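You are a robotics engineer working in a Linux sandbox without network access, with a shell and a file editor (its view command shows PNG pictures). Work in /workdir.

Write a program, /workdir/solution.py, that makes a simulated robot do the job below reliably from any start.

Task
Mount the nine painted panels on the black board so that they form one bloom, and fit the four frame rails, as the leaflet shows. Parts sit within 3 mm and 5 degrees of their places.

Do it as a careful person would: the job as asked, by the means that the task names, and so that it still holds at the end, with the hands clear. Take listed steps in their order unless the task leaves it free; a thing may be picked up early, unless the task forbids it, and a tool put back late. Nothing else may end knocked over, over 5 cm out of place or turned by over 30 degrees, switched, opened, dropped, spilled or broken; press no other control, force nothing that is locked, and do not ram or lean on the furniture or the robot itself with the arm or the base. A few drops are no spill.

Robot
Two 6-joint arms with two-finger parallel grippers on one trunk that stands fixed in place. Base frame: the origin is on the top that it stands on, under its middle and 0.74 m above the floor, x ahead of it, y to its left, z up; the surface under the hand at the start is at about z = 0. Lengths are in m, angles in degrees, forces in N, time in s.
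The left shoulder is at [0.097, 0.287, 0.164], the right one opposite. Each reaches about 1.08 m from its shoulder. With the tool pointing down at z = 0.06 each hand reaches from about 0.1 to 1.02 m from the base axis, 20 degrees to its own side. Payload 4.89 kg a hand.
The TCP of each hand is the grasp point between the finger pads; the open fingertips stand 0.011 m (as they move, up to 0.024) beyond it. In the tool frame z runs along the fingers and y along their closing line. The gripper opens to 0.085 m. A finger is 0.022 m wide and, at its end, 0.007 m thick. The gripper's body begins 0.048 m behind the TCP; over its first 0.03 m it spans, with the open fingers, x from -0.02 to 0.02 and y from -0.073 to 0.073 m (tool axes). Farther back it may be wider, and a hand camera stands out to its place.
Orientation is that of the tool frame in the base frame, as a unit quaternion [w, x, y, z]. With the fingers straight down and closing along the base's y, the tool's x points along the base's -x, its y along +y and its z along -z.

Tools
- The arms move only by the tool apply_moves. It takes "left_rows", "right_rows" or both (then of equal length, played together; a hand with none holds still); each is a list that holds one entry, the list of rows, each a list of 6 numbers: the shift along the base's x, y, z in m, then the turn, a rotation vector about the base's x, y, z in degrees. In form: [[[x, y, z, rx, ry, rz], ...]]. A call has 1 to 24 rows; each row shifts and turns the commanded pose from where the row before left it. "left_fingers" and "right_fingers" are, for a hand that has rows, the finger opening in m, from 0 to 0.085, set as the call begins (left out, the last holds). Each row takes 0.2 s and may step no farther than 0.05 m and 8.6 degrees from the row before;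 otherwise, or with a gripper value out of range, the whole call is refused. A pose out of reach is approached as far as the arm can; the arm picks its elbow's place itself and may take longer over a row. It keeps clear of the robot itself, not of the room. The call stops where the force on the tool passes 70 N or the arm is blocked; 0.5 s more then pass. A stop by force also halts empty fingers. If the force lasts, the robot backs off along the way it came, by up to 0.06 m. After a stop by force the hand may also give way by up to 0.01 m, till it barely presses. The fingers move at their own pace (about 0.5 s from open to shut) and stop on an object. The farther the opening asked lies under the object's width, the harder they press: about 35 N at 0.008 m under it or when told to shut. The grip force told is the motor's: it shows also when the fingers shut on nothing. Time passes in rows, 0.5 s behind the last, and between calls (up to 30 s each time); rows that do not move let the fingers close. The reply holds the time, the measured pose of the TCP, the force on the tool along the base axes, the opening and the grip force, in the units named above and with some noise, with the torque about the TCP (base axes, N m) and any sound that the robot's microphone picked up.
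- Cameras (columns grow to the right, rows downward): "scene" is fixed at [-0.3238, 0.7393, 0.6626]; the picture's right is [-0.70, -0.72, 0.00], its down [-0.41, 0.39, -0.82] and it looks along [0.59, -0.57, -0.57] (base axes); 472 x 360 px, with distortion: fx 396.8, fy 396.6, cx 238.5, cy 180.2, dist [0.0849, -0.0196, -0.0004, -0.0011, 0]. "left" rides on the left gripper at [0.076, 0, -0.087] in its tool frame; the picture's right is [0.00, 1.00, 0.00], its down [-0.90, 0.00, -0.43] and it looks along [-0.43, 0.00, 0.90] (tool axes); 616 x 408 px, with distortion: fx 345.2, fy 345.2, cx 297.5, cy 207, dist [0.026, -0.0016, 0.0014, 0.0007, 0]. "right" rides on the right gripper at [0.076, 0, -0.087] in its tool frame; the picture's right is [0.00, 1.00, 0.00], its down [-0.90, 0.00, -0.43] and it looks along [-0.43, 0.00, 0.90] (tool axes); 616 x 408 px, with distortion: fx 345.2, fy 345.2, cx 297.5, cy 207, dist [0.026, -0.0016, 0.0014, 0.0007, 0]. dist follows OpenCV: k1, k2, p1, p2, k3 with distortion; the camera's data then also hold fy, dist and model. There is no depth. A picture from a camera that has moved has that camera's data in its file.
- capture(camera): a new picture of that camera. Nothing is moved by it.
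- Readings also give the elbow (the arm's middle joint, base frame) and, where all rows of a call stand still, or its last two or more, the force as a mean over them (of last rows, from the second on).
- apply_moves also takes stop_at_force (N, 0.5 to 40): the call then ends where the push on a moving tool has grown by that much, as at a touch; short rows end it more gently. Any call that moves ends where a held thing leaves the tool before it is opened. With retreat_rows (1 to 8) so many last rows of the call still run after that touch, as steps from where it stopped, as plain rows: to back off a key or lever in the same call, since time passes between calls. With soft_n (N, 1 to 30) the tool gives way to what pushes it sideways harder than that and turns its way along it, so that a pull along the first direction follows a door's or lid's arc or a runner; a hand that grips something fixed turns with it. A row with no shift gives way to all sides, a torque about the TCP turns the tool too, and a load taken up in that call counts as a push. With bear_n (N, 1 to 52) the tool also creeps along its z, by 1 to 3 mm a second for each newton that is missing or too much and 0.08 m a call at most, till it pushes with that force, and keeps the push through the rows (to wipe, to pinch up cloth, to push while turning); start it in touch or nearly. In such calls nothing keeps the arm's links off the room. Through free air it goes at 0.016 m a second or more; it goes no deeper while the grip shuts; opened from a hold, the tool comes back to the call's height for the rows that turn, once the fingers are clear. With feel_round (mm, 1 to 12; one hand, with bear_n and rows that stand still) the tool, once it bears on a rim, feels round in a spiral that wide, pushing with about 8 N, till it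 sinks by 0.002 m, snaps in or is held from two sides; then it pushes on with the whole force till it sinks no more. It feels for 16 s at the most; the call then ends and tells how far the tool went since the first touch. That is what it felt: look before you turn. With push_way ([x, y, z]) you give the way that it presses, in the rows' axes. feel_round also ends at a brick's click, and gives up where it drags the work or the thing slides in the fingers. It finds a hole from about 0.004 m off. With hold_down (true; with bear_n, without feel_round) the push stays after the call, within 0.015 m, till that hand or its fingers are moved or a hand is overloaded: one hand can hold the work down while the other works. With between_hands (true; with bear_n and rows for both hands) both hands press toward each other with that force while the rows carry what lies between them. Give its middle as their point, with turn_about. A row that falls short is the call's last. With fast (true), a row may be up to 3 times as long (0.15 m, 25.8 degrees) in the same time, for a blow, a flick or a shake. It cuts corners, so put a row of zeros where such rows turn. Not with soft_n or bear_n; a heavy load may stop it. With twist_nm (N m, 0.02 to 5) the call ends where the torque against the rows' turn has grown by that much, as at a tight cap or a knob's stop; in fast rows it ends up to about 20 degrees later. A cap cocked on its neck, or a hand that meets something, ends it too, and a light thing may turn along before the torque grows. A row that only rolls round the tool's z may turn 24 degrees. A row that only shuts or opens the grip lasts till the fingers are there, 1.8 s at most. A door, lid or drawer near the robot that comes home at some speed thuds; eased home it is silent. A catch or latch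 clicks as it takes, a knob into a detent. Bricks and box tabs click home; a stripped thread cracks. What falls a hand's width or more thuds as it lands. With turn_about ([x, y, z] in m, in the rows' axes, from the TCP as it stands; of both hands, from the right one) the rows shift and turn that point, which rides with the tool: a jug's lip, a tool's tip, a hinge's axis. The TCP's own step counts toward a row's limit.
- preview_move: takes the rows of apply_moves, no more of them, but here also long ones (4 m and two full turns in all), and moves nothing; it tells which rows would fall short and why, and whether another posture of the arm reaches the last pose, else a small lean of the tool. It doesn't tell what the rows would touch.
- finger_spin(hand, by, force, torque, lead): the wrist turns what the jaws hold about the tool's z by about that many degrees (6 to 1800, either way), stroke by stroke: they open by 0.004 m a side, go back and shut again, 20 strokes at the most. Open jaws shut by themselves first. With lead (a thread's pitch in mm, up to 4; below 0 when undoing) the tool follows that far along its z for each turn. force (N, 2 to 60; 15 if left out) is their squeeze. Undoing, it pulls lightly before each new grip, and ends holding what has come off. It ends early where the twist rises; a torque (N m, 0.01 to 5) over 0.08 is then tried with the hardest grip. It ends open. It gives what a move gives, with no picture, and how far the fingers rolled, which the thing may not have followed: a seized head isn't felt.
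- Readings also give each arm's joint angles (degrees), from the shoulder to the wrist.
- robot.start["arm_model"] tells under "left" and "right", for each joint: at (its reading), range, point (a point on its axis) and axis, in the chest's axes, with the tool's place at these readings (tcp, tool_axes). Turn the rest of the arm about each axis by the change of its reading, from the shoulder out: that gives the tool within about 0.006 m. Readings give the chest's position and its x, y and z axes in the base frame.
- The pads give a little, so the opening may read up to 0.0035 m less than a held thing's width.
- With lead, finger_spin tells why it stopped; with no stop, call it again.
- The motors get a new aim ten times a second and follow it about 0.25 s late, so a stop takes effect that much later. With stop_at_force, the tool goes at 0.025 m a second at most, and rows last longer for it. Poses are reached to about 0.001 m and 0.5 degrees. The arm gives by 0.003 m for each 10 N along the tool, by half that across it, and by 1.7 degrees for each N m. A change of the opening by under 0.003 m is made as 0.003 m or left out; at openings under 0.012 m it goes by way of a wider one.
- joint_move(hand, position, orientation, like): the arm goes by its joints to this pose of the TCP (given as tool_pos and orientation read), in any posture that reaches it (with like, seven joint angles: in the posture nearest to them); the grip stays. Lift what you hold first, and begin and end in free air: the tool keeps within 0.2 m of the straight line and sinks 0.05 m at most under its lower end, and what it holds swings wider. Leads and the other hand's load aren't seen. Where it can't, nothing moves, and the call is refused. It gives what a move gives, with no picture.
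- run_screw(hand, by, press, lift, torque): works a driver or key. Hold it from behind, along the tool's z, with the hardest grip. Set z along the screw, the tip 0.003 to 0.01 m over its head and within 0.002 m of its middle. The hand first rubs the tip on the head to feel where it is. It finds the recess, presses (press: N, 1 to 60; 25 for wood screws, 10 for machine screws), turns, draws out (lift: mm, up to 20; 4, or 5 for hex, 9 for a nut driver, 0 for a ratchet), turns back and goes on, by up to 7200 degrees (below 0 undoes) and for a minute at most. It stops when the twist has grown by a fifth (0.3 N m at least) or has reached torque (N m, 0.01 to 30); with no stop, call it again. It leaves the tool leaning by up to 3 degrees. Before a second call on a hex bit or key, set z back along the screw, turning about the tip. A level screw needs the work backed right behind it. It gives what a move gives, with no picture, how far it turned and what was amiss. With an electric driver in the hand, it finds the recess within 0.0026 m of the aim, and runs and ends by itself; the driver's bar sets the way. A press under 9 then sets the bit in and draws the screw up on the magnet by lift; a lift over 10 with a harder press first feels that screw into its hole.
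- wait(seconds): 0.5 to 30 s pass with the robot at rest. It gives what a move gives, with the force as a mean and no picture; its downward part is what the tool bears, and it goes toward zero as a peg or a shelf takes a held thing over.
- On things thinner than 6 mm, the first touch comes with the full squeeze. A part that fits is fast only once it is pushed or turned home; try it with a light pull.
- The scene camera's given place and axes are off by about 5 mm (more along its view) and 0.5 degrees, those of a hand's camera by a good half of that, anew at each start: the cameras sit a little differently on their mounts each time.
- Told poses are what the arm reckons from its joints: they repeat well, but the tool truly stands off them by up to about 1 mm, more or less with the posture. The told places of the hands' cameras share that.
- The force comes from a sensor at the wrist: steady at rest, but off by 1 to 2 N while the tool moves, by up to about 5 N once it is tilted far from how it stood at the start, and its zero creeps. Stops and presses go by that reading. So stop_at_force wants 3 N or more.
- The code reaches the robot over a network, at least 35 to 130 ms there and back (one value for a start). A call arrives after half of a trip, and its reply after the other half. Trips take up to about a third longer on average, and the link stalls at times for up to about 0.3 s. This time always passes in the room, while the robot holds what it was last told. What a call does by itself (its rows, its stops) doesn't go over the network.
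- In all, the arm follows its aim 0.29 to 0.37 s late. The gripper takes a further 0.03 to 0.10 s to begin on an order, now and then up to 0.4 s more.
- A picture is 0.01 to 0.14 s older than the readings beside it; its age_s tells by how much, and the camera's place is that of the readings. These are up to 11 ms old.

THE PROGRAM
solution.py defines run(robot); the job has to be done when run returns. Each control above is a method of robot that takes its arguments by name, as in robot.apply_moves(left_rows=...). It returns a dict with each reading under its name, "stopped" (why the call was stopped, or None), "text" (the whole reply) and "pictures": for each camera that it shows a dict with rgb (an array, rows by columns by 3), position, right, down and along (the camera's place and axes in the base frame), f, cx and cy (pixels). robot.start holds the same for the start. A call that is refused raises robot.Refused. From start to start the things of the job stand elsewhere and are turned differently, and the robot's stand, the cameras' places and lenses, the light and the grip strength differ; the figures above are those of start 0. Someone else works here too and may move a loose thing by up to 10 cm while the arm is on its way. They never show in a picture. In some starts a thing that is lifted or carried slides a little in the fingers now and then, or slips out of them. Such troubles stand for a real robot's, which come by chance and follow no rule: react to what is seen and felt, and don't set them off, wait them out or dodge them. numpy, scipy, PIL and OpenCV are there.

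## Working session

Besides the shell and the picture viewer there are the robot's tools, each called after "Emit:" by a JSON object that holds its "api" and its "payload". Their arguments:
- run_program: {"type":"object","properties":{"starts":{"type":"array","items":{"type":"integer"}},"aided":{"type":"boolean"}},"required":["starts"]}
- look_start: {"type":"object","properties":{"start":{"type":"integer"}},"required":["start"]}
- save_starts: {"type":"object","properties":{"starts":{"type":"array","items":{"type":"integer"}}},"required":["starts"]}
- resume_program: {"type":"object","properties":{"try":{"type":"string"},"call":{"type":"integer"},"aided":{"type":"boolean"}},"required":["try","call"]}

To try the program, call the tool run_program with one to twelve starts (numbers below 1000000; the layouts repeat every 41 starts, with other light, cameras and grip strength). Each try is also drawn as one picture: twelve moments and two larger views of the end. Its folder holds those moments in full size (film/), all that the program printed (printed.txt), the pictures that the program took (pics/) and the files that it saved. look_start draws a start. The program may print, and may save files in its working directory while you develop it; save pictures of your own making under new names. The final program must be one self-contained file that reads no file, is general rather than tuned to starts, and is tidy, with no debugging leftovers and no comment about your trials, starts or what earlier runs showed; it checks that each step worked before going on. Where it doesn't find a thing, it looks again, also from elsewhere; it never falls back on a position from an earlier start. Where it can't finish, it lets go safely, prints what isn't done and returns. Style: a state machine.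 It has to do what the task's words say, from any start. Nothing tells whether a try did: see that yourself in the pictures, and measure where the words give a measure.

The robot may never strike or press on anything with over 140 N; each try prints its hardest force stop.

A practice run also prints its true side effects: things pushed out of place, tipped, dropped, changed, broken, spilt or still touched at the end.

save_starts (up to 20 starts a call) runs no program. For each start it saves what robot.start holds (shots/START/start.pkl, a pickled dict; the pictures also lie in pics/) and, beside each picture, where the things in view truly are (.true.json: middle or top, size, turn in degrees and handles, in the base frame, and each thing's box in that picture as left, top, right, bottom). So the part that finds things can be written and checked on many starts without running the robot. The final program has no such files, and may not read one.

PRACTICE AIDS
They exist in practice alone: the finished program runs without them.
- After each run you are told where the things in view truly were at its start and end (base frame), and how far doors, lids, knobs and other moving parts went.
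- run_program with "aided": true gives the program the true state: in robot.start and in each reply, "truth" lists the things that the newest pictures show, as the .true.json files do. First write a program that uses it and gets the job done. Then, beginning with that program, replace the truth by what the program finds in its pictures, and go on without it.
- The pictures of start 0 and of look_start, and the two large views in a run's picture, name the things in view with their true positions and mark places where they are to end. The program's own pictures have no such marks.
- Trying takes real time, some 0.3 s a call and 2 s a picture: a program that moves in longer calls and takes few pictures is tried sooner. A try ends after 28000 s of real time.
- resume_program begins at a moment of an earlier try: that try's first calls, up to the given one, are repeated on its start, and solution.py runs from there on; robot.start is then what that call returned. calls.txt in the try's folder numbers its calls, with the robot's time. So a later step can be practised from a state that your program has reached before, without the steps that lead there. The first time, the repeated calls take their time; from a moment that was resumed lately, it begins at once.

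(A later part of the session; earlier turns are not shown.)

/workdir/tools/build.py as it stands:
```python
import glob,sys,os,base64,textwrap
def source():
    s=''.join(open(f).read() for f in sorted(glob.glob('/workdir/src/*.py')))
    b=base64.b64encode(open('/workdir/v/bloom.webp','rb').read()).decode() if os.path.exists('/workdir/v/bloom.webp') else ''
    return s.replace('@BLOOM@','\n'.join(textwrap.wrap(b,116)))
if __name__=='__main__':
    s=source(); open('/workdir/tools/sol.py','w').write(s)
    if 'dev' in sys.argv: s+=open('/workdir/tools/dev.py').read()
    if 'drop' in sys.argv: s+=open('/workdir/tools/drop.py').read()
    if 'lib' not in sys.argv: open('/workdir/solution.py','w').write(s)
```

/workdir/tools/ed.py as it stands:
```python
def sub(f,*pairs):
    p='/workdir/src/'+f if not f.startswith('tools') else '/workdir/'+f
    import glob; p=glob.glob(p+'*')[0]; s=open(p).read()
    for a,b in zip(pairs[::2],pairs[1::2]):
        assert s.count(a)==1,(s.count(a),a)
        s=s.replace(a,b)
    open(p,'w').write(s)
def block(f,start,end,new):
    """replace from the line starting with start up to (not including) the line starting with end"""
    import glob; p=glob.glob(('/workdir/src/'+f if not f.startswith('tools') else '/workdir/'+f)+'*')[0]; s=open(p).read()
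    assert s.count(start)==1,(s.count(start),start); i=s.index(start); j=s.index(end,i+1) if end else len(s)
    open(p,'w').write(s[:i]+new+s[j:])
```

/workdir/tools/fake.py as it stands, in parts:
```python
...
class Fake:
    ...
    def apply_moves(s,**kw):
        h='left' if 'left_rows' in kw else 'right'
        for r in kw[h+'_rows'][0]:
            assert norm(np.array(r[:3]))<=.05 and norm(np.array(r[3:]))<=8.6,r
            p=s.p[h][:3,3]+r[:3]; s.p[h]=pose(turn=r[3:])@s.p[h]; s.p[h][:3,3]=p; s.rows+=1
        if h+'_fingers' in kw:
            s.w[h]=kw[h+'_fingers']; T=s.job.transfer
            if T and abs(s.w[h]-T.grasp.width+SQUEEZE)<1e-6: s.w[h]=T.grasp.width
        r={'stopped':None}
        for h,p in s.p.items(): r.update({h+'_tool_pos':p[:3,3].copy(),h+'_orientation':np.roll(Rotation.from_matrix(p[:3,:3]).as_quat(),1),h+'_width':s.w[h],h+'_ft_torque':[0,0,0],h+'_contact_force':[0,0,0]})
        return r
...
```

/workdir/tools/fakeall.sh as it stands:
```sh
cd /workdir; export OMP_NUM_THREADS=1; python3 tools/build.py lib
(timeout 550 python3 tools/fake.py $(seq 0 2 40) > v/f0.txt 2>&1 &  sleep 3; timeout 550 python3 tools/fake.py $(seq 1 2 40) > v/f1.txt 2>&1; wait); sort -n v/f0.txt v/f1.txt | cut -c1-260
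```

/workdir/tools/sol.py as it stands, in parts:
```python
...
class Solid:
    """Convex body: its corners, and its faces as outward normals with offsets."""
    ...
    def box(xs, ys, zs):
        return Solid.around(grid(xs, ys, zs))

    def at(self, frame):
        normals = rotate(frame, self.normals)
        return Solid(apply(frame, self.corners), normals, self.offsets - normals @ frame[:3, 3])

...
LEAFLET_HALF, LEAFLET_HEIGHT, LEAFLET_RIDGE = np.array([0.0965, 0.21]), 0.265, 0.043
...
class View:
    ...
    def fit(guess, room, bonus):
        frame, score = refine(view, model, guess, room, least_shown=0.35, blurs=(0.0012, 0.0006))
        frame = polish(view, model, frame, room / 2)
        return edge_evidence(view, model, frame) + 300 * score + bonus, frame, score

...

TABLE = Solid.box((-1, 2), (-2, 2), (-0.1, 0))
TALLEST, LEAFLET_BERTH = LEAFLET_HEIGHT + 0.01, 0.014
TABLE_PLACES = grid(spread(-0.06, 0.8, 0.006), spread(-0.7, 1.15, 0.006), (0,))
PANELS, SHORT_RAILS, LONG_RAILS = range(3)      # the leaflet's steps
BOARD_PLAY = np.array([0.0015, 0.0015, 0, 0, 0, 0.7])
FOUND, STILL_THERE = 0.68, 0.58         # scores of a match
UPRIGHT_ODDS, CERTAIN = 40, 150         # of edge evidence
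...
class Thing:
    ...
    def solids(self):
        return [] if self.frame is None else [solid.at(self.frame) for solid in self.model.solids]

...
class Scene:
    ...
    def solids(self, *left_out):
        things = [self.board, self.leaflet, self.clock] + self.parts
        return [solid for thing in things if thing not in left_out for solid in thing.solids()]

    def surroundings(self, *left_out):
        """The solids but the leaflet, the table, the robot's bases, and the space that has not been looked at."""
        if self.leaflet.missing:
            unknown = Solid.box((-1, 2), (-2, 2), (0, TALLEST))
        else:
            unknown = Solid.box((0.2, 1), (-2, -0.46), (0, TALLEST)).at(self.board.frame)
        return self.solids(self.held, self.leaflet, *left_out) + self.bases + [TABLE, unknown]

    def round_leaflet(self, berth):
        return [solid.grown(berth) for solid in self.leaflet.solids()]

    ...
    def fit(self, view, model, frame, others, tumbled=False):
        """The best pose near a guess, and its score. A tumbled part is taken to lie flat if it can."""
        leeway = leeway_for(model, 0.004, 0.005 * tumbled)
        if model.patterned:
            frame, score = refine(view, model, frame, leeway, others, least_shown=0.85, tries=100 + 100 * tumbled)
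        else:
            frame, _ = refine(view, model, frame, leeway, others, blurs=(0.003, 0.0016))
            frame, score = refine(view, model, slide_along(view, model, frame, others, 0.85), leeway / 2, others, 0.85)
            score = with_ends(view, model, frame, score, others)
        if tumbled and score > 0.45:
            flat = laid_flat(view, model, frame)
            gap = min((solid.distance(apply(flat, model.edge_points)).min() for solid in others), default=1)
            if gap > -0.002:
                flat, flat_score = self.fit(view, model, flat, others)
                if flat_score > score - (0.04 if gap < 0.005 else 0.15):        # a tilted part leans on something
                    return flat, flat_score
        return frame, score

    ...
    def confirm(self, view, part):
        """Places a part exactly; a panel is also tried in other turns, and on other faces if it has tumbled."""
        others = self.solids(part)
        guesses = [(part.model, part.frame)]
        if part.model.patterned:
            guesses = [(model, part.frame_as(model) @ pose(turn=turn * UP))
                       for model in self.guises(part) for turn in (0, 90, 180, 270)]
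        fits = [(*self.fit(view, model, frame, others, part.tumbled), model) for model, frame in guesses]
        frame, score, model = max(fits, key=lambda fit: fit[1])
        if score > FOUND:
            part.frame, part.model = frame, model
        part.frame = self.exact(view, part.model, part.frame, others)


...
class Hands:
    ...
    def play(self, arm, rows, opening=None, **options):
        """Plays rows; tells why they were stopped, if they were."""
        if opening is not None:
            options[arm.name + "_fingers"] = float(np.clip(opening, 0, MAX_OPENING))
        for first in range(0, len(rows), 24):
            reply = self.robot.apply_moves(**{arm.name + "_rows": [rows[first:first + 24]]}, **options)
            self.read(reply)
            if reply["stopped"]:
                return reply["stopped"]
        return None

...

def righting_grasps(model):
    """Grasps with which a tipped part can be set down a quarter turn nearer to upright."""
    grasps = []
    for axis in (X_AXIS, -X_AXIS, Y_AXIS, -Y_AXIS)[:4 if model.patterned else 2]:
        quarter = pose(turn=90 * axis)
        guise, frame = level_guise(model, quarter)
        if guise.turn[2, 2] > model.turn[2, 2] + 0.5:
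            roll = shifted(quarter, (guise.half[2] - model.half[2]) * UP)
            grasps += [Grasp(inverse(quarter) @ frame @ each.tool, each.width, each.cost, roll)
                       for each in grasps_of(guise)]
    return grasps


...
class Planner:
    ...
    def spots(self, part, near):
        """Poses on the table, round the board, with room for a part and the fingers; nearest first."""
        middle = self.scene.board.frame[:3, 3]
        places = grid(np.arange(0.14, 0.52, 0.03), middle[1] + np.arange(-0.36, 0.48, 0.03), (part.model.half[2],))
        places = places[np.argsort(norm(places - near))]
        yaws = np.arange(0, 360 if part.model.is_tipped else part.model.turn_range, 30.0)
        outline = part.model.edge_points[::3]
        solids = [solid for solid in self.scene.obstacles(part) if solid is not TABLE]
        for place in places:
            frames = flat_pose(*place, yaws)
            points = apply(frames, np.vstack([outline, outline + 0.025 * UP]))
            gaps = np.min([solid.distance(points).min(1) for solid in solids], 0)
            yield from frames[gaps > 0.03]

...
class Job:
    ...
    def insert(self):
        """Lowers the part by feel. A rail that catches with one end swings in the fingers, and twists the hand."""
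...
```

```bash
cd /workdir; cat > /tmp/e.py <<'E'
import sys; sys.path.insert(0,'/workdir/tools')
from ed import *
sub('f_motion','''            if reply["stopped"]:
                return reply["stopped"]
''','''            if reply["stopped"] or "out of reach" in reply["text"]:
                return reply["stopped"]
''','''        """Plays rows; tells why they were stopped, if they were."""''','''        """Plays rows till one falls short; tells why they were stopped, if they were."""''')
sub('e_scene','''TABLE = Solid.box((-1, 2), (-2, 2), (-0.1, 0))
TALLEST, LEAFLET_BERTH = LEAFLET_HEIGHT + 0.01, 0.014
''','''TALLEST, LEAFLET_BERTH = LEAFLET_HEIGHT + 0.01, 0.014
TABLE, UNSEEN = Solid.box((-1, 2), (-2, 2), (-0.1, 0)), Solid.box((-1, 2), (-2, 2), (0, TALLEST))
# In the board frame: the wall behind the table, and the space of the neighbouring kit's leaflet.
WALL, NEIGHBOUR = Solid.box((0.44, 1), (-2, 2), (0, 2)), Solid.box((0.2, 1), (-2, -0.46), (0, TALLEST))
''')
block('e_scene','    def surroundings(','    def round_leaflet','''    def surroundings(self, *left_out):
        """The solids but the leaflet, and the room. Till the leaflet is found, it may stand anywhere."""
        room = [TABLE, UNSEEN] if self.leaflet.missing else [TABLE]
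        if not self.board.missing:
            room += [solid.at(self.board.frame) for solid in (WALL, NEIGHBOUR)]
        return self.solids(self.held, self.leaflet, *left_out) + self.bases + room

''')
sub('e_scene','''                flat, flat_score = self.fit(view, model, flat, others)
                if flat_score > score - (0.04 if gap < 0.005 else 0.15):        # a tilted part leans on something
                    return flat, flat_score
''','''                score -= 0.04 if gap < 0.005 else 0.15          # a tilted part has to lean on something
                return max((frame, score), self.fit(view, model, flat, others), key=lambda fit: fit[1])
''','''        frame, score, model = max(fits, key=lambda fit: fit[1])
''','''        frame, score, model = max(fits, key=lambda fit: fit[1] + 0.03 * (fit[2] is part.model))
''')
sub('g_grasps','np.arange(-0.36, 0.48, 0.03)','np.arange(-0.36, 0.4, 0.03)')
E
python3 /tmp/e.py; python3 tools/build.py lib; bash tools/fakeall.sh
```

```text
                                             ~~~~~^^^^^^^^
                                             ~~~~~^^^^^^^^
                                    ~~~~~~~~^^^
                                    ~~~~~~~~^^^
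                   ~~~~~^^
                   ~~~~~^^
    for k in map(int,sys.argv[1:]): simulate(k)
    for k in map(int,sys.argv[1:]): simulate(k)
    if reply["stopped"] or "out of reach" in reply["text"]:
    if reply["stopped"] or "out of reach" in reply["text"]:
    self.follow(arm, [line(arm.pose, target)], opening, 3)
    self.follow(arm, [line(arm.pose, target)], opening, 3)
    self.hands.move_straight(arm, at_height(arm.pose, max(arm.pose[2, 3], TALLEST + 0.05)), MAX_OPENING)
    self.hands.move_straight(arm, at_height(arm.pose, max(arm.pose[2, 3], TALLEST + 0.05)), MAX_OPENING)
    state = state()
    state = state()
    stopped = self.play(arm, self.rows_for(arm, legs, pace), opening)
    stopped = self.play(arm, self.rows_for(arm, legs, pace), opening)
    t=time.time(); J.run()
    t=time.time(); J.run()
    ~~~~~~~~~~~^^^^^^^^^^^^^^^^^^^^^^^^^^^^^^^^^^^^^^^^^^^
    ~~~~~~~~~~~^^^^^^^^^^^^^^^^^^^^^^^^^^^^^^^^^^^^^^^^^^^
    ~~~~~~~~~~~~~~~~~~~~~~~~^^^^^^^^^^^^^^^^^^^^^^^^^^^^^^^^^^^^^^^^^^^^^^^^^^^^^^^^^^^^^^^^^^^^^^^^^^^^
    ~~~~~~~~~~~~~~~~~~~~~~~~^^^^^^^^^^^^^^^^^^^^^^^^^^^^^^^^^^^^^^^^^^^^^^^^^^^^^^^^^^^^^^^^^^^^^^^^^^^^
  File "/workdir/tools/fake.py", line 67, in simulate
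  File "/workdir/tools/fake.py", line 67, in simulate
  File "/workdir/tools/fake.py", line 71, in <module>
  File "/workdir/tools/fake.py", line 71, in <module>
  File "/workdir/tools/sol.py", line 1330, in play
  File "/workdir/tools/sol.py", line 1330, in play
  File "/workdir/tools/sol.py", line 1348, in follow
  File "/workdir/tools/sol.py", line 1348, in follow
  File "/workdir/tools/sol.py", line 1357, in move_straight
  File "/workdir/tools/sol.py", line 1357, in move_straight
  File "/workdir/tools/sol.py", line 1918, in run
  File "/workdir/tools/sol.py", line 1918, in run
  File "/workdir/tools/sol.py", line 1931, in rise
  File "/workdir/tools/sol.py", line 1931, in rise
KeyError: 'text'
KeyError: 'text'
Traceback (most recent call last):
Traceback (most recent call last):
```

```bash
cd /workdir; sed -i "s/r={'stopped':None}/r={'stopped':None,'text':''}/" tools/fake.py; bash tools/fakeall.sh
```

```text
0 [0.282 0.08 ] 6s rows 1487 L3 L1 L9 L7 L4 L6t10 L8 L2t20 L5t30o12 Rs Rso18 Rl Rl []
1 [0.332 0.43 ] 12s rows 1550 calr5 L9t30~ L3 L7t10 L9t10 L1 L4 L6 L8t10 L2 L5 Lst10 Ls Ll Llt30o12 []
2 [ 0.332 -0.07 ] 9s rows 1537 R1 L7 L9 L3 L6 L4t20 L8 L2t40o18 L5t10 Rs Rst10 Rl Rlo6 []
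3 [0.332 0.08 ] 7s rows 1628 L7 R9 L3 L1 L4 L6 L2 L8t10 L5 Rs Rs Rl Llo18 []
4 [0.332 0.03 ] 7s rows 1491 L7 L1 L9t10 L3 R4 L8t10 L2 L6 L5 Rs Rst10 Rl Rlt10o6 []
5 [0.332 0.03 ] 5s rows 1404 L1 L3 L9 L7 L4t10 L6 L2t40 L8 L5 Rs Rs Rl Ll []
6 [0.332 0.03 ] 6s rows 1656 L7t20 R1t20 L9 L3 L8 L2 R4 L6 L5 Rs Rs Rl Rl []
7 [0.332 0.03 ] 5s rows 1468 L1 L9 L3 L7 L8t10 L4 L6t10 L2t20 L5t10 Rs Rs Rl Ll []
8 [0.332 0.53 ] 10s rows 1554 L1 L7 L9t10 L3 L2t30 L6t40 L4 L8t10 L5 Ls Ls Ll Llo35 []
9 [0.332 0.03 ] 8s rows 1465 L7 L1 L9 L3 L4 L6t10 L2t40o18 L8 R5t10 Rs Rs Rl Rl []
10 [0.332 0.13 ] 7s rows 1705 L1 L9 L3 L7 R4 L8 L6t30 L2 L5 Ls Rs Ll Llo25 []
11 [ 0.332 -0.07 ] 5s rows 1624 R9 L3 L7 L1t40o6 L4 R6 L2t10 L8 L5 Rs Rs Ll Rlt10 []
12 [ 0.332 -0.07 ] 5s rows 1470 L1 L7 R9 L3 L8 L2t10 L4 L6 L5t20 Ls Rs Rl Rl []
13 [0.332 0.13 ] 6s rows 1568 L9t10 L1 L7 L3t10 L4t20 L8 L6t20 L2 L5 Rs Lst10 Ll Rl []
14 [0.332 0.03 ] 5s rows 1486 L7t10 L1 L3 L9 L4 L6 L2t40o6 L8 L5 Rs Rst10 Rl Rl []
15 [0.332 0.08 ] 8s rows 1573 L1 L7 L3t50o35 L9t10 L4 L2t30 L8 L6 L5 Rs Ls Rl Rl []
16 [0.282 0.03 ] 5s rows 1432 L9t10 L1 L3 L7 L4t10 L8t20 L2t30o18 L6 L5 Rs Rs Ll Rlo18 []
17 [0.332 0.43 ] 7s rows 1562 calr5 L1 L7t10 L3 L9t10 L2 L6 L4 L8t10 L5t20~ L5 Ls Ls Ll Llt30 []
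18 [ 0.332 -0.07 ] 5s rows 1518 L1 R9 L7 L3 L8 L2 L4t40 L6 L5t10 Rs Rst10 Ll Rl []
19 [ 0.332 -0.07 ] 6s rows 1815 L7 R1 R9 R3 R8 L4 L2 L6t10 L5 Rs Rs Ll Rlt20o18 []
20 [ 0.332 -0.07 ] 5s rows 1631 R3 L7 R9 L1 L4 L2t10 L8 L6t30 L5 Rs Rs Ll Rlt10 []
21 [ 0.332 -0.07 ] 5s rows 1593 L7 L3 L1t10 L9t10 L4 R6 L8 R2 R5 Ls Rs Rl Rlt10 []
22 [0.332 0.03 ] 5s rows 1451 L7 L1 L9t10 L3t30 L4 L8 L2 L6t10 L5 Rs Rs Rl Rl []
23 [ 0.332 -0.07 ] 6s rows 1502 L7 L9 L3 L1 R6 L8 L4 L2t20 L5 Rs Rs Rl Rl []
24 [ 0.332 -0.07 ] 22s rows 1733 L7 R1 R9 L3t20 L4 L2 R6 L8 L5 Rs Rst20o50 Ll Rlt10 []
25 [0.332 0.03 ] 6s rows 1482 L7 L1 L9 L3 L8 L6 L4 L2t10 R5 Rs Rs Rl Rl []
26 [0.332 0.03 ] 5s rows 1455 L7t10 L1 L3 L9 L4 L6 L2t30 L8 L5t20 Rs Rst20 Rl Rl []
27 [ 0.332 -0.02 ] 5s rows 1662 R1 L9 L7t10 L3 L8 L2 L4t40 L6 L5 Rs Rs Ll Rlt10 []
28 [ 0.332 -0.07 ] 6s rows 1561 L1 L7 R3 L9t30 L8 L2 L4 L6 L5 Rs Rst10 Rlt10 Rl []
29 [0.282 0.13 ] 9s rows 1601 L7 L3 L1t10 L9 L8t40o12~ L8 L6t10 L4 L2 L5t30 Ls Ls Ll Rl []
30 [ 0.332 -0.07 ] 6s rows 1775 R7 L1 R3 L9 L8 L4t20 L2 R6 L5 Ls Rst10 Ll Rlo18 []
31 [ 0.332 -0.07 ] 5s rows 1735 R7 R1 L3 L9 L2 L4 R8 L6 R5 Rs Rst10 Ll Rlt10 []
32 [ 0.282 -0.02 ] 7s rows 1656 L1 L7 L3 L9 L6 L8 L4t10 L2t30 L5 Rs Ls Rl Rlo25 []
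33 [0.332 0.53 ] 5s rows 1635 L1 L7 L9t10 L3t10 L4 L6 L8t10 L2 L5 Lst10 Ls Ll Llt20 []
34 [ 0.332 -0.02 ] 7s rows 1585 L9 L3 L1t10 L7t40 L6 R4 L8 L2t20 L5 Rs Rs Rl Rl []
35 [ 0.332 -0.02 ] 5s rows 1546 L7 L1t40o12 L9 L3t10 R2t10 L4 L8 L6 L5 Rs Rs Rl Rl []
36 [0.332 0.03 ] 6s rows 1560 L1 L3 L9t10 L7 L4 L2 R8 L6t10 L5 Rs Rs Rl Ll []
37 [ 0.282 -0.07 ] 13s rows 1834 R1 L3 L7 L9 L4 L2t10 R6 L8t40o12~ L8 L5 Ls Ls Rlt10 Rlo12 []
38 [0.332 0.03 ] 5s rows 1407 L1t10 L7 L3t30 L9 L4 L2 L8 L6 L5 Rs Rs Rl Rl []
39 [ 0.282 -0.02 ] 5s rows 1427 L1 L9 L7 L3t40o6 L4 L2t10 L6 L8 L5 Rs Rs Rl Rl []
40 [ 0.332 -0.07 ] 8s rows 1622 L7 R3 L9 L1t10 L8 L4 L6 L2 R5 Rs Rst10 Rlt10 Rlo35 []
```

```bash
cd /workdir; python3 tools/build.py dev; grep -c "WALL, NEIGHBOUR" solution.py; cp -r src /tmp/src_wall
```

```text
2
```

Emit:
{"api": "run_program", "payload": {"starts": [454,455,456,466,488,486,487,489,490,440,434,459], "aided": true}}

```text
start 454: the program ran to its end; ended at 720 s after 450 calls; force stops 0; side effects: none; picture: runs/032_start454/film.png
truly, at the start (base frame, m): painted panel middle [0.377, 0.553, 0.009], turned 112.0 degrees; painted panel middle [0.489, 0.351, 0.009], turned 130.0 degrees; painted panel middle [0.342, 0.376, 0.009], turned -85.0 degrees; painted panel middle [0.473, 0.493, 0.009], turned -16.0 degrees; painted panel middle [0.413, 0.255, 0.009], turned 133.0 degrees; painted panel middle [0.166, 0.032, 0.009], turned 135.0 degrees; painted panel middle [0.305, 0.482, 0.009], turned -7.0 degrees; painted panel middle [0.069, 0.221, 0.009], turned -1.0 degrees; short frame rail middle [0.252, -0.074, 0.011], turned 8.0 degrees; long frame rail middle [0.364, -0.134, 0.011], turned 4.0 degrees; short frame rail middle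 [0.282, -0.192, 0.011], turned -1.0 degrees; long frame rail middle [0.419, -0.291, 0.011], turned -175.0 degrees; framing leaflet middle [0.653, 0.041, 0.133], turned -91.0 degrees; back board middle [0.332, 0.08, 0.016], turned -90.0 degrees
truly, at the end (base frame, m): painted panel middle [0.388, 0.145, 0.018], turned -90.0 degrees; painted panel middle [0.388, 0.085, 0.018], turned -90.0 degrees; painted panel middle [0.388, 0.02, 0.018], turned -90.0 degrees; painted panel middle [0.328, 0.146, 0.018], turned -90.0 degrees; painted panel middle [0.327, 0.086, 0.018], turned -90.0 degrees; painted panel middle [0.327, 0.02, 0.018], turned -90.0 degrees; painted panel middle [0.272, 0.146, 0.018], turned -88.0 degrees; painted panel middle [0.272, 0.085, 0.018], turned -90.0 degrees; painted panel middle [0.272, 0.02, 0.018], turned -90.0 degrees; short frame rail middle [0.332, -0.025, 0.02], turned 0.0 degrees; long frame rail middle [0.431, 0.08, 0.02], turned 90.0 degrees; short frame rail middle [0.333, 0.186, 0.02], turned 0.0 degrees; long frame rail middle [0.234, 0.082, 0.02], turned -90.0 degrees; back board middle [0.332, 0.081, 0.016], turned -90.0 degrees; framing leaflet middle [0.653, 0.041, 0.133], turned -91.0 degrees; poured clock face middle [0.337, -0.38, 0.034], turned -70.0 degrees
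450 calls 719.7 s; misses 0 presses 0 | lift: the right arm did not get through: stopped in row 5 (right hand): the held thing lef / All panels and rails are seated.

start 455: the program ran to its end; ended at 616 s after 412 calls; force stops 0; side effects: none; picture: runs/032_start455/film.png
truly, at the start (base frame, m): painted panel middle [0.474, 0.188, 0.009], turned -70.0 degrees; painted panel middle [0.41, 0.284, 0.009], turned -73.0 degrees; painted panel middle [0.362, 0.481, 0.009], turned 157.0 degrees; painted panel middle [0.174, 0.004, 0.009], turned 66.0 degrees; painted panel middle [0.269, 0.251, 0.009], turned -123.0 degrees; painted panel middle [0.529, 0.386, 0.009], turned 10.0 degrees; painted panel middle [0.153, 0.11, 0.009], turned -139.0 degrees; painted panel middle [0.173, 0.24, 0.009], turned 129.0 degrees; painted panel middle [0.293, 0.347, 0.009], turned -52.0 degrees; short frame rail middle [0.344, -0.146, 0.011], turned 173.0 degrees; long frame rail middle [0.382, -0.2, 0.011], turned -3.0 degrees; short frame rail middle [0.307, -0.278, 0.011], turned -2.0 degrees; long frame rail middle [0.304, -0.342, 0.011], turned -170.0 degrees; framing leaflet middle [0.617, 0.064, 0.133], turned -90.0 degrees; poured clock face middle [0.337, -0.43, 0.034], turned -70.0 degrees; back board middle [0.332, 0.03, 0.016], turned -90.0 degrees
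truly, at the end (base frame, m): painted panel middle [0.387, 0.096, 0.018], turned -89.0 degrees; painted panel middle [0.387, 0.036, 0.018], turned -90.0 degrees; painted panel middle [0.388, -0.029, 0.018], turned -90.0 degrees; painted panel middle [0.326, 0.095, 0.018], turned -89.0 degrees; painted panel middle [0.327, 0.035, 0.018], turned -89.0 degrees; painted panel middle [0.327, -0.03, 0.018], turned -90.0 degrees; painted panel middle [0.271, 0.095, 0.018], turned -89.0 degrees; painted panel middle [0.271, 0.035, 0.018], turned -90.0 degrees; painted panel middle [0.272, -0.03, 0.018], turned -90.0 degrees; short frame rail middle [0.333, -0.075, 0.02], turned -180.0 degrees; long frame rail middle [0.43, 0.031, 0.02], turned -90.0 degrees; short frame rail middle [0.331, 0.136, 0.02], turned 0.0 degrees; long frame rail middle [0.234, 0.031, 0.02], turned -89.0 degrees; back board middle [0.332, 0.031, 0.016], turned -90.0 degrees; framing leaflet middle [0.617, 0.064, 0.133], turned -90.0 degrees
412 calls 616.4 s; misses 0 presses 0 | All panels and rails are seated.

start 456: the program ran to its end; ended at 657 s after 442 calls; force stops 0; side effects: none; picture: runs/032_start456/film.png
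truly, at the start (base frame, m): painted panel middle [0.295, 0.25, 0.009], turned -22.0 degrees; painted panel middle [0.404, 0.323, 0.009], turned -104.0 degrees; painted panel middle [0.256, 0.352, 0.009], turned -12.0 degrees; painted panel middle [0.409, 0.208, 0.009], turned -165.0 degrees; painted panel middle [0.388, 0.411, 0.009], turned -16.0 degrees; painted panel middle [0.091, 0.192, 0.009], turned 67.0 degrees; painted panel middle [0.448, 0.511, 0.009], turned -85.0 degrees; painted panel middle [0.518, 0.235, 0.009], turned -138.0 degrees; short frame rail middle [0.254, -0.153, 0.011], turned -4.0 degrees; long frame rail middle [0.332, -0.197, 0.011], turned 0.0 degrees; short frame rail middle [0.339, -0.249, 0.011], turned 0.0 degrees; long frame rail middle [0.283, -0.292, 0.011], turned -2.0 degrees; framing leaflet middle [0.601, -0.099, 0.133], turned -101.0 degrees; back board middle [0.332, 0.03, 0.016], turned -90.0 degrees
truly, at the end (base frame, m): painted panel middle [0.387, 0.095, 0.018], turned -90.0 degrees; painted panel middle [0.387, 0.036, 0.018], turned -90.0 degrees; painted panel middle [0.387, -0.029, 0.018], turned -89.0 degrees; painted panel middle [0.327, 0.095, 0.018], turned -90.0 degrees; painted panel middle [0.326, 0.035, 0.018], turned -90.0 degrees; painted panel middle [0.326, -0.029, 0.018], turned -90.0 degrees; painted panel middle [0.271, 0.095, 0.018], turned -90.0 degrees; painted panel middle [0.27, 0.035, 0.018], turned -90.0 degrees; painted panel middle [0.27, -0.029, 0.018], turned -90.0 degrees; short frame rail middle [0.331, -0.074, 0.02], turned 0.0 degrees; long frame rail middle [0.43, 0.031, 0.02], turned 90.0 degrees; short frame rail middle [0.331, 0.136, 0.02], turned 0.0 degrees; long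 frame rail middle [0.233, 0.031, 0.02], turned 90.0 degrees; back board middle [0.331, 0.031, 0.016], turned -90.0 degrees; framing leaflet middle [0.601, -0.099, 0.133], turned -101.0 degrees; poured clock face middle [0.337, -0.43, 0.034], turned -70.0 degrees
442 calls 657.1 s; misses 0 presses 0 | grasp: the fingers did not close on panel 1 / All panels and rails are seated.

start 466: the program ran to its end; ended at 756 s after 464 calls; force stops 0; side effects: none; picture: runs/032_start466/film.png
truly, at the start (base frame, m): painted panel middle [0.458, 0.286, 0.009], turned 118.0 degrees; painted panel middle [0.182, 0.307, 0.009], turned -102.0 degrees; painted panel middle [0.17, 0.393, 0.009], turned 3.0 degrees; painted panel middle [0.37, 0.396, 0.009], turned 123.0 degrees; painted panel middle [0.337, 0.267, 0.009], turned 24.0 degrees; painted panel middle [0.516, 0.387, 0.009], turned 12.0 degrees; painted panel middle [0.54, 0.325, 0.009], turned 7.0 degrees; painted panel middle [0.26, 0.534, 0.009], turned -160.0 degrees; short frame rail middle [0.186, -0.098, 0.011], turned 2.0 degrees; short frame rail middle [0.379, -0.149, 0.011], turned 6.0 degrees; long frame rail middle [0.31, -0.235, 0.011], turned 3.0 degrees; framing leaflet middle [0.669, 0.005, 0.133], turned -94.0 degrees; back board middle [0.332, 0.08, 0.016], turned -90.0 degrees; poured clock face middle [0.337, -0.38, 0.034], turned -70.0 degrees
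truly, at the end (base frame, m): painted panel middle [0.387, 0.145, 0.018], turned -90.0 degrees; painted panel middle [0.387, 0.085, 0.018], turned -90.0 degrees; painted panel middle [0.387, 0.021, 0.018], turned -90.0 degrees; painted panel middle [0.327, 0.145, 0.018], turned -90.0 degrees; painted panel middle [0.327, 0.085, 0.018], turned -90.0 degrees; painted panel middle [0.327, 0.02, 0.018], turned -90.0 degrees; painted panel middle [0.271, 0.145, 0.018], turned -90.0 degrees; painted panel middle [0.271, 0.085, 0.018], turned -90.0 degrees; painted panel middle [0.271, 0.02, 0.018], turned -90.0 degrees; short frame rail middle [0.331, 0.186, 0.02], turned 0.0 degrees; long frame rail middle [0.234, 0.08, 0.02], turned -90.0 degrees; short frame rail middle [0.332, -0.025, 0.02], turned 0.0 degrees; long frame rail middle [0.43, 0.081, 0.02], turned 90.0 degrees; back board middle [0.332, 0.081, 0.016], turned -90.0 degrees; poured clock face middle [0.337, -0.38, 0.034], turned -70.0 degrees; framing leaflet middle [0.669, 0.005, 0.133], turned -94.0 degrees
464 calls 756.1 s; misses 0 presses 0 | grasp: the fingers did not close on panel 5 / All panels and rails are seated.

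start 488: the program ran to its end; ended at 849 s after 502 calls; force stops 0; side effects: none; picture: runs/032_start488/film.png
truly, at the start (base frame, m): painted panel middle [0.075, -0.097, 0.009], turned 134.0 degrees; painted panel middle [0.1, 0.014, 0.009], turned 49.0 degrees; painted panel middle [0.357, 0.186, 0.009], turned -132.0 degrees; painted panel middle [0.441, 0.032, 0.009], turned 55.0 degrees; painted panel middle [0.507, 0.154, 0.009], turned -143.0 degrees; painted panel middle [0.018, 0.302, 0.009], turned -37.0 degrees; painted panel middle [0.262, 0.243, 0.009], turned -82.0 degrees; short frame rail middle [0.262, -0.227, 0.011], turned -4.0 degrees; long frame rail middle [0.291, -0.302, 0.011], turned -4.0 degrees; short frame rail middle [0.322, -0.347, 0.011], turned 1.0 degrees; long frame rail middle [0.272, -0.385, 0.011], turned 0.0 degrees; framing leaflet middle [0.593, -0.141, 0.133], turned -89.0 degrees; poured clock face middle [0.287, -0.53, 0.034], turned -70.0 degrees; back board middle [0.282, -0.07, 0.016], turned -90.0 degrees; clock leaflet middle [0.596, -0.75, 0.133], turned -90.0 degrees
truly, at the end (base frame, m): painted panel middle [0.337, -0.005, 0.018], turned -90.0 degrees; painted panel middle [0.338, -0.065, 0.018], turned -90.0 degrees; painted panel middle [0.338, -0.13, 0.018], turned -90.0 degrees; painted panel middle [0.278, -0.006, 0.018], turned -90.0 degrees; painted panel middle [0.277, -0.066, 0.018], turned -90.0 degrees; painted panel middle [0.277, -0.13, 0.018], turned -90.0 degrees; painted panel middle [0.222, -0.005, 0.018], turned -90.0 degrees; painted panel middle [0.222, -0.065, 0.018], turned -90.0 degrees; painted panel middle [0.223, -0.13, 0.018], turned -90.0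 degrees; short frame rail middle [0.283, -0.176, 0.02], turned 0.0 degrees; long frame rail middle [0.381, -0.07, 0.02], turned -90.0 degrees; short frame rail middle [0.282, 0.035, 0.02], turned 0.0 degrees; long frame rail middle [0.185, -0.071, 0.02], turned -90.0 degrees; back board middle [0.282, -0.07, 0.016], turned -90.0 degrees; framing leaflet middle [0.593, -0.141, 0.133], turned -89.0 degrees
502 calls 849.0 s; misses 0 presses 0 | grasp: the fingers did not close on panel 9 / All panels and rails are seated.

start 486: the program ran to its end; ended at 822 s after 501 calls; force stops 0; side effects: none; picture: runs/032_start486/film.png
truly, at the start (base frame, m): painted panel middle [0.108, 0.003, 0.009], turned 164.0 degrees; painted panel middle [0.298, 0.453, 0.009], turned 40.0 degrees; painted panel middle [0.599, 0.197, 0.009], turned -35.0 degrees; painted panel middle [0.324, 0.171, 0.009], turned 94.0 degrees; painted panel middle [0.419, 0.292, 0.009], turned -20.0 degrees; painted panel middle [0.389, 0.209, 0.009], turned -94.0 degrees; painted panel middle [0.336, 0.34, 0.009], turned 161.0 degrees; painted panel middle [0.489, 0.216, 0.009], turned -103.0 degrees; short frame rail middle [0.396, -0.192, 0.011], turned -170.0 degrees; long frame rail middle [0.316, -0.253, 0.011], turned 2.0 degrees; short frame rail middle [0.332, -0.296, 0.011], turned 0.0 degrees; long frame rail middle [0.359, -0.338, 0.011], turned 2.0 degrees; framing leaflet middle [0.66, -0.151, 0.133], turned -96.0 degrees
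truly, at the end (base frame, m): painted panel middle [0.387, 0.045, 0.018], turned -90.0 degrees; painted panel middle [0.387, -0.014, 0.018], turned -90.0 degrees; painted panel middle [0.388, -0.079, 0.018], turned -89.0 degrees; painted panel middle [0.326, 0.044, 0.018], turned -89.0 degrees; painted panel middle [0.326, -0.015, 0.018], turned -90.0 degrees; painted panel middle [0.327, -0.08, 0.018], turned -89.0 degrees; painted panel middle [0.271, 0.044, 0.018], turned -90.0 degrees; painted panel middle [0.271, -0.015, 0.018], turned -90.0 degrees; painted panel middle [0.272, -0.081, 0.018], turned -90.0 degrees; short frame rail middle [0.332, 0.085, 0.02], turned 0.0 degrees; long frame rail middle [0.234, -0.021, 0.02], turned 91.0 degrees; short frame rail middle [0.333, -0.125, 0.02], turned 1.0 degrees; long frame rail middle [0.43, -0.019, 0.02], turned 90.0 degrees; back board middle [0.332, -0.02, 0.016], turned -89.0 degrees; framing leaflet middle [0.66, -0.151, 0.133], turned -96.0 degrees
501 calls 821.9 s; misses 0 presses 0 | grasp: the fingers did not close on panel 9 / insert: short rail has left the fingers / All panels and rails are seated.

start 487: the program ran to its end; ended at 694 s after 441 calls; force stops 0; side effects: none; picture: runs/032_start487/film.png
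truly, at the start (base frame, m): painted panel middle [0.499, 0.046, 0.009], turned -95.0 degrees; painted panel middle [0.472, 0.252, 0.009], turned 34.0 degrees; painted panel middle [0.489, 0.152, 0.009], turned -140.0 degrees; painted panel middle [0.334, 0.232, 0.009], turned -174.0 degrees; painted panel middle [0.121, -0.016, 0.009], turned -164.0 degrees; painted panel middle [0.307, 0.47, 0.009], turned 28.0 degrees; painted panel middle [0.452, 0.477, 0.009], turned -173.0 degrees; painted panel middle [0.103, 0.197, 0.009], turned -16.0 degrees; painted panel middle [0.233, 0.246, 0.009], turned -41.0 degrees; short frame rail middle [0.358, -0.146, 0.011], turned 2.0 degrees; long frame rail middle [0.342, -0.2, 0.011], turned -5.0 degrees; short frame rail middle [0.336, -0.244, 0.011], turned 0.0 degrees; long frame rail middle [0.324, -0.289, 0.011], turned 2.0 degrees; framing leaflet middle [0.647, -0.032, 0.133], turned -92.0 degrees; back board middle [0.332, 0.03, 0.016], turned -90.0 degrees
truly, at the end (base frame, m): painted panel middle [0.388, 0.095, 0.018], turned -90.0 degrees; painted panel middle [0.388, 0.035, 0.018], turned -90.0 degrees; painted panel middle [0.388, -0.03, 0.018], turned -90.0 degrees; painted panel middle [0.328, 0.095, 0.018], turned -90.0 degrees; painted panel middle [0.328, 0.035, 0.018], turned -90.0 degrees; painted panel middle [0.327, -0.03, 0.018], turned -90.0 degrees; painted panel middle [0.272, 0.095, 0.018], turned -88.0 degrees; painted panel middle [0.273, 0.035, 0.018], turned -90.0 degrees; painted panel middle [0.272, -0.03, 0.018], turned -89.0 degrees; short frame rail middle [0.333, -0.075, 0.02], turned 0.0 degrees; long frame rail middle [0.431, 0.03, 0.02], turned -90.0 degrees; short frame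 rail middle [0.333, 0.135, 0.02], turned 0.0 degrees; long frame rail middle [0.234, 0.03, 0.02], turned 90.0 degrees; back board middle [0.333, 0.03, 0.016], turned -90.0 degrees; framing leaflet middle [0.647, -0.032, 0.133], turned -92.0 degrees; poured clock face middle [0.337, -0.43, 0.034], turned -70.0 degrees
441 calls 693.4 s; misses 0 presses 0 | All panels and rails are seated.

start 489: the program ran to its end; ended at 692 s after 439 calls; force stops 0; side effects: none; picture: runs/032_start489/film.png
truly, at the start (base frame, m): painted panel middle [0.272, 0.29, 0.009], turned -121.0 degrees; painted panel middle [0.485, 0.361, 0.009], turned -125.0 degrees; painted panel middle [0.21, 0.387, 0.009], turned -20.0 degrees; painted panel middle [0.418, 0.216, 0.009], turned 145.0 degrees; painted panel middle [0.128, 0.09, 0.009], turned 66.0 degrees; painted panel middle [0.485, 0.474, 0.009], turned -105.0 degrees; painted panel middle [0.497, 0.178, 0.009], turned -59.0 degrees; painted panel middle [0.374, 0.478, 0.009], turned -32.0 degrees; painted panel middle [0.406, 0.41, 0.009], turned -15.0 degrees; short frame rail middle [0.415, -0.133, 0.011], turned 7.0 degrees; long frame rail middle [0.3, -0.2, 0.011], turned -4.0 degrees; short frame rail middle [0.345, -0.263, 0.011], turned 3.0 degrees; long frame rail middle [0.49, -0.306, 0.011], turned 178.0 degrees; framing leaflet middle [0.645, 0.027, 0.133], turned -91.0 degrees; back board middle [0.332, 0.03, 0.016], turned -90.0 degrees
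truly, at the end (base frame, m): painted panel middle [0.387, 0.096, 0.018], turned -92.0 degrees; painted panel middle [0.386, 0.035, 0.018], turned -90.0 degrees; painted panel middle [0.386, -0.03, 0.018], turned -90.0 degrees; painted panel middle [0.326, 0.095, 0.018], turned -90.0 degrees; painted panel middle [0.326, 0.036, 0.018], turned -90.0 degrees; painted panel middle [0.326, -0.029, 0.018], turned -90.0 degrees; painted panel middle [0.271, 0.095, 0.018], turned -91.0 degrees; painted panel middle [0.271, 0.035, 0.018], turned -90.0 degrees; painted panel middle [0.271, -0.03, 0.018], turned -90.0 degrees; short frame rail middle [0.331, -0.075, 0.02], turned 0.0 degrees; long frame rail middle [0.233, 0.031, 0.02], turned 90.0 degrees; short frame rail middle [0.331, 0.136, 0.02], turned 0.0 degrees; long frame rail middle [0.43, 0.03, 0.02], turned 90.0 degrees; back board middle [0.331, 0.031, 0.016], turned -90.0 degrees; framing leaflet middle [0.645, 0.027, 0.133], turned -91.0 degrees
439 calls 691.7 s; misses 0 presses 0 | All panels and rails are seated.

start 490: the program ran to its end; ended at 740 s after 481 calls; force stops 0; side effects: none; picture: runs/032_start490/film.png
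truly, at the start (base frame, m): painted panel middle [0.297, 0.178, 0.009], turned -96.0 degrees; painted panel middle [0.184, 0.225, 0.009], turned 142.0 degrees; painted panel middle [0.447, -0.004, 0.009], turned -48.0 degrees; painted panel middle [0.104, 0.124, 0.009], turned -21.0 degrees; painted panel middle [0.459, 0.221, 0.009], turned 109.0 degrees; painted panel middle [0.517, 0.337, 0.009], turned 141.0 degrees; painted panel middle [0.271, 0.436, 0.009], turned -16.0 degrees; painted panel middle [0.337, 0.243, 0.009], turned -28.0 degrees; short frame rail middle [0.262, -0.176, 0.011], turned -6.0 degrees; long frame rail middle [0.295, -0.238, 0.011], turned 1.0 degrees; short frame rail middle [0.352, -0.293, 0.011], turned 177.0 degrees; long frame rail middle [0.282, -0.352, 0.011], turned 171.0 degrees; framing leaflet middle [0.607, -0.091, 0.133], turned -86.0 degrees; back board middle [0.282, -0.02, 0.016], turned -90.0 degrees; poured clock face middle [0.287, -0.48, 0.034], turned -70.0 degrees
truly, at the end (base frame, m): painted panel middle [0.337, 0.044, 0.018], turned -90.0 degrees; painted panel middle [0.337, -0.015, 0.018], turned -90.0 degrees; painted panel middle [0.338, -0.08, 0.018], turned -90.0 degrees; painted panel middle [0.277, 0.044, 0.018], turned -90.0 degrees; painted panel middle [0.277, -0.016, 0.018], turned -90.0 degrees; painted panel middle [0.277, -0.081, 0.018], turned -90.0 degrees; painted panel middle [0.221, 0.044, 0.018], turned -91.0 degrees; painted panel middle [0.222, -0.016, 0.018], turned -90.0 degrees; painted panel middle [0.222, -0.081, 0.018], turned -89.0 degrees; short frame rail middle [0.283, -0.126, 0.02], turned 0.0 degrees; long frame rail middle [0.38, -0.02, 0.02], turned 90.0 degrees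; short frame rail middle [0.282, 0.085, 0.02], turned -180.0 degrees; long frame rail middle [0.184, -0.022, 0.02], turned 90.0 degrees; back board middle [0.282, -0.021, 0.016], turned -90.0 degrees; framing leaflet middle [0.607, -0.091, 0.133], turned -86.0 degrees
481 calls 740.0 s; misses 1 presses 0 | carry: the left arm did not get through: stopped in row 13 (left hand): the held thing lef / All panels and rails are seated.

start 440: the program ran to its end; ended at 818 s after 486 calls; force stops 0; side effects: none; picture: runs/032_start440/film.png
truly, at the start (base frame, m): painted panel middle [0.137, 0.134, 0.009], turned -17.0 degrees; painted panel middle [0.372, 0.367, 0.009], turned -93.0 degrees; painted panel middle [0.202, 0.101, 0.009], turned -176.0 degrees; painted panel middle [0.205, 0.298, 0.009], turned -44.0 degrees; painted panel middle [0.56, 0.178, 0.009], turned 62.0 degrees; painted panel middle [0.083, 0.227, 0.009], turned -76.0 degrees; painted panel middle [0.154, -0.064, 0.009], turned -69.0 degrees; painted panel middle [0.412, 0.087, 0.009], turned -14.0 degrees; painted panel middle [0.37, 0.214, 0.009], turned 121.0 degrees; short frame rail middle [0.267, -0.239, 0.011], turned -11.0 degrees; long frame rail middle [0.289, -0.299, 0.011], turned 178.0 degrees; short frame rail middle [0.311, -0.351, 0.011], turned -8.0 degrees; long frame rail middle [0.483, -0.431, 0.011], turned 12.0 degrees; framing leaflet middle [0.65, -0.108, 0.133], turned -93.0 degrees; poured clock face middle [0.337, -0.53, 0.034], turned -70.0 degrees; back board middle [0.332, -0.07, 0.016], turned -90.0 degrees
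truly, at the end (base frame, m): painted panel middle [0.387, -0.004, 0.018], turned -90.0 degrees; painted panel middle [0.387, -0.065, 0.018], turned -90.0 degrees; painted panel middle [0.386, -0.129, 0.018], turned -90.0 degrees; painted panel middle [0.326, -0.004, 0.018], turned -90.0 degrees; painted panel middle [0.326, -0.064, 0.018], turned -90.0 degrees; painted panel middle [0.326, -0.129, 0.018], turned -90.0 degrees; painted panel middle [0.271, -0.004, 0.018], turned -89.0 degrees; painted panel middle [0.271, -0.064, 0.018], turned -90.0 degrees; painted panel middle [0.271, -0.129, 0.018], turned -89.0 degrees; short frame rail middle [0.331, -0.175, 0.02], turned 0.0 degrees; long frame rail middle [0.233, -0.07, 0.02], turned -90.0 degrees; short frame rail middle [0.332, 0.036, 0.02], turned 0.0 degrees; long frame rail middle [0.43, -0.069, 0.02], turned 90.0 degrees; back board middle [0.331, -0.069, 0.016], turned -90.0 degrees; framing leaflet middle [0.65, -0.108, 0.133], turned -93.0 degrees
486 calls 817.4 s; misses 0 presses 0 | All panels and rails are seated.

start 434: the program ran to its end; ended at 790 s after 441 calls; force stops 0; side effects: none; picture: runs/032_start434/film.png
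truly, at the start (base frame, m): painted panel middle [0.139, -0.021, 0.009], turned -73.0 degrees; painted panel middle [0.419, 0.204, 0.009], turned 179.0 degrees; painted panel middle [0.524, 0.2, 0.009], turned -49.0 degrees; painted panel middle [0.428, 0.103, 0.009], turned -116.0 degrees; painted panel middle [0.366, 0.304, 0.009], turned 43.0 degrees; painted panel middle [0.095, 0.202, 0.009], turned 78.0 degrees; painted panel middle [0.208, 0.138, 0.009], turned 56.0 degrees; painted panel middle [0.599, 0.3, 0.009], turned 144.0 degrees; painted panel middle [0.352, 0.135, 0.009], turned 54.0 degrees; short frame rail middle [0.339, -0.45, 0.011], turned -177.0 degrees; long frame rail middle [0.304, -0.287, 0.011], turned 11.0 degrees; short frame rail middle [0.308, -0.354, 0.011], turned 1.0 degrees; long frame rail middle [0.332, -0.395, 0.011], turned 0.0 degrees; framing leaflet middle [0.589, -0.064, 0.133], turned -87.0 degrees; back board middle [0.332, -0.07, 0.016], turned -90.0 degrees; clock leaflet middle [0.646, -0.75, 0.133], turned -90.0 degrees
truly, at the end (base frame, m): painted panel middle [0.386, -0.005, 0.018], turned -91.0 degrees; painted panel middle [0.387, -0.066, 0.018], turned -90.0 degrees; painted panel middle [0.387, -0.13, 0.018], turned -90.0 degrees; painted panel middle [0.326, -0.006, 0.018], turned -90.0 degrees; painted panel middle [0.326, -0.066, 0.018], turned -90.0 degrees; painted panel middle [0.326, -0.13, 0.018], turned -90.0 degrees; painted panel middle [0.271, -0.005, 0.018], turned -90.0 degrees; painted panel middle [0.271, -0.066, 0.018], turned -90.0 degrees; painted panel middle [0.271, -0.13, 0.018], turned -90.0 degrees; short frame rail middle [0.331, 0.035, 0.02], turned -180.0 degrees; long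 frame rail middle [0.233, -0.07, 0.02], turned 90.0 degrees; short frame rail middle [0.331, -0.176, 0.02], turned 0.0 degrees; long frame rail middle [0.43, -0.071, 0.02], turned -90.0 degrees; back board middle [0.331, -0.07, 0.016], turned -90.0 degrees; framing leaflet middle [0.589, -0.064, 0.133], turned -87.0 degrees
441 calls 789.8 s; misses 0 presses 0 | All panels and rails are seated.

start 459: the program ran to its end; ended at 9301 s after 3207 calls; force stops 1, the hardest at 90 N; side effects: none; picture: runs/032_start459/film.png
truly, at the start (base frame, m): painted panel middle [0.321, 0.789, 0.009], turned -98.0 degrees; painted panel middle [0.163, 0.562, 0.009], turned 11.0 degrees; painted panel middle [0.366, 0.906, 0.009], turned -113.0 degrees; painted panel middle [0.386, 0.982, 0.009], turned -122.0 degrees; painted panel middle [0.141, 0.773, 0.009], turned 58.0 degrees; painted panel middle [0.585, 0.761, 0.009], turned -6.0 degrees; painted panel middle [0.449, 0.722, 0.009], turned -25.0 degrees; painted panel middle [0.137, 0.935, 0.009], turned 87.0 degrees; painted panel middle [0.131, 0.688, 0.009], turned 40.0 degrees; short frame rail middle [0.29, 0.358, 0.011], turned 2.0 degrees; long frame rail middle [0.324, 0.314, 0.011], turned 1.0 degrees; short frame rail middle [0.404, 0.239, 0.011], turned 14.0 degrees; long frame rail middle [0.414, 0.137, 0.011], turned -179.0 degrees; poured clock face middle [0.337, 0.07, 0.034], turned -70.0 degrees; drying puck middle [0.337, 0.07, 0.015], turned -90.0 degrees; clock case middle [0.357, -0.15, 0.021], turned -90.0 degrees
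truly, at the end (base frame, m): painted panel middle [0.388, 0.478, 0.028], turned -179.0 degrees; painted panel middle [0.321, 0.713, 0.009], turned -179.0 degrees; painted panel middle [0.266, 0.483, 0.024], turned 178.0 degrees; painted panel middle [0.391, 0.535, 0.027], turned -177.0 degrees; painted panel middle [0.17, 0.714, 0.009], turned -180.0 degrees; painted panel middle [0.279, 0.54, 0.024], turned -180.0 degrees; painted panel middle [0.388, 0.596, 0.027], turned -180.0 degrees; painted panel middle [0.329, 0.596, 0.027], turned -180.0 degrees; painted panel middle [0.272, 0.577, 0.027], turned -180.0 degrees; short frame rail middle [0.29, 0.358, 0.011], turned 2.0 degrees; long frame rail middle [0.324, 0.314, 0.011], turned 1.0 degrees; short frame rail middle [0.404, 0.239, 0.011], turned 14.0 degrees; long frame rail middle [0.414, 0.137, 0.011], turned -179.0 degrees; poured clock face middle [0.337, 0.07, 0.034], turned -70.0 degrees; drying puck middle [0.337, 0.07, 0.015], turned -90.0 degrees; back board middle [0.333, 0.531, 0.016], turned -90.0 degrees
3207 calls 9301.0 s; misses 63 presses 15 | survey: the left arm did not get through: stopped in row 9 (left hand): the force on the t / check_entry: panel 7 won't go in / panel 7 doesn't sit in its seat / panel 7 doesn't sit in its seat / panel 7 doesn't sit in its seat / panel 7 doesn't sit in its seat / panel 9 doesn't sit in its seat / panel 9 doesn't sit in its seat / panel 9 doesn't sit in its seat / panel 9 doesn't sit in its seat / panel 1 doesn't sit in its seat / panel 1 doesn't sit in its seat / panel 1 doesn't sit in its seat / check_entry: panel 1 won't go in / panel 3 doesn't sit in its seat / check_entry: panel 3 won't go in / check_entry: panel 2 won't go in / check_entry: panel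 2 won't go in / panel 2 doesn't sit in i
```

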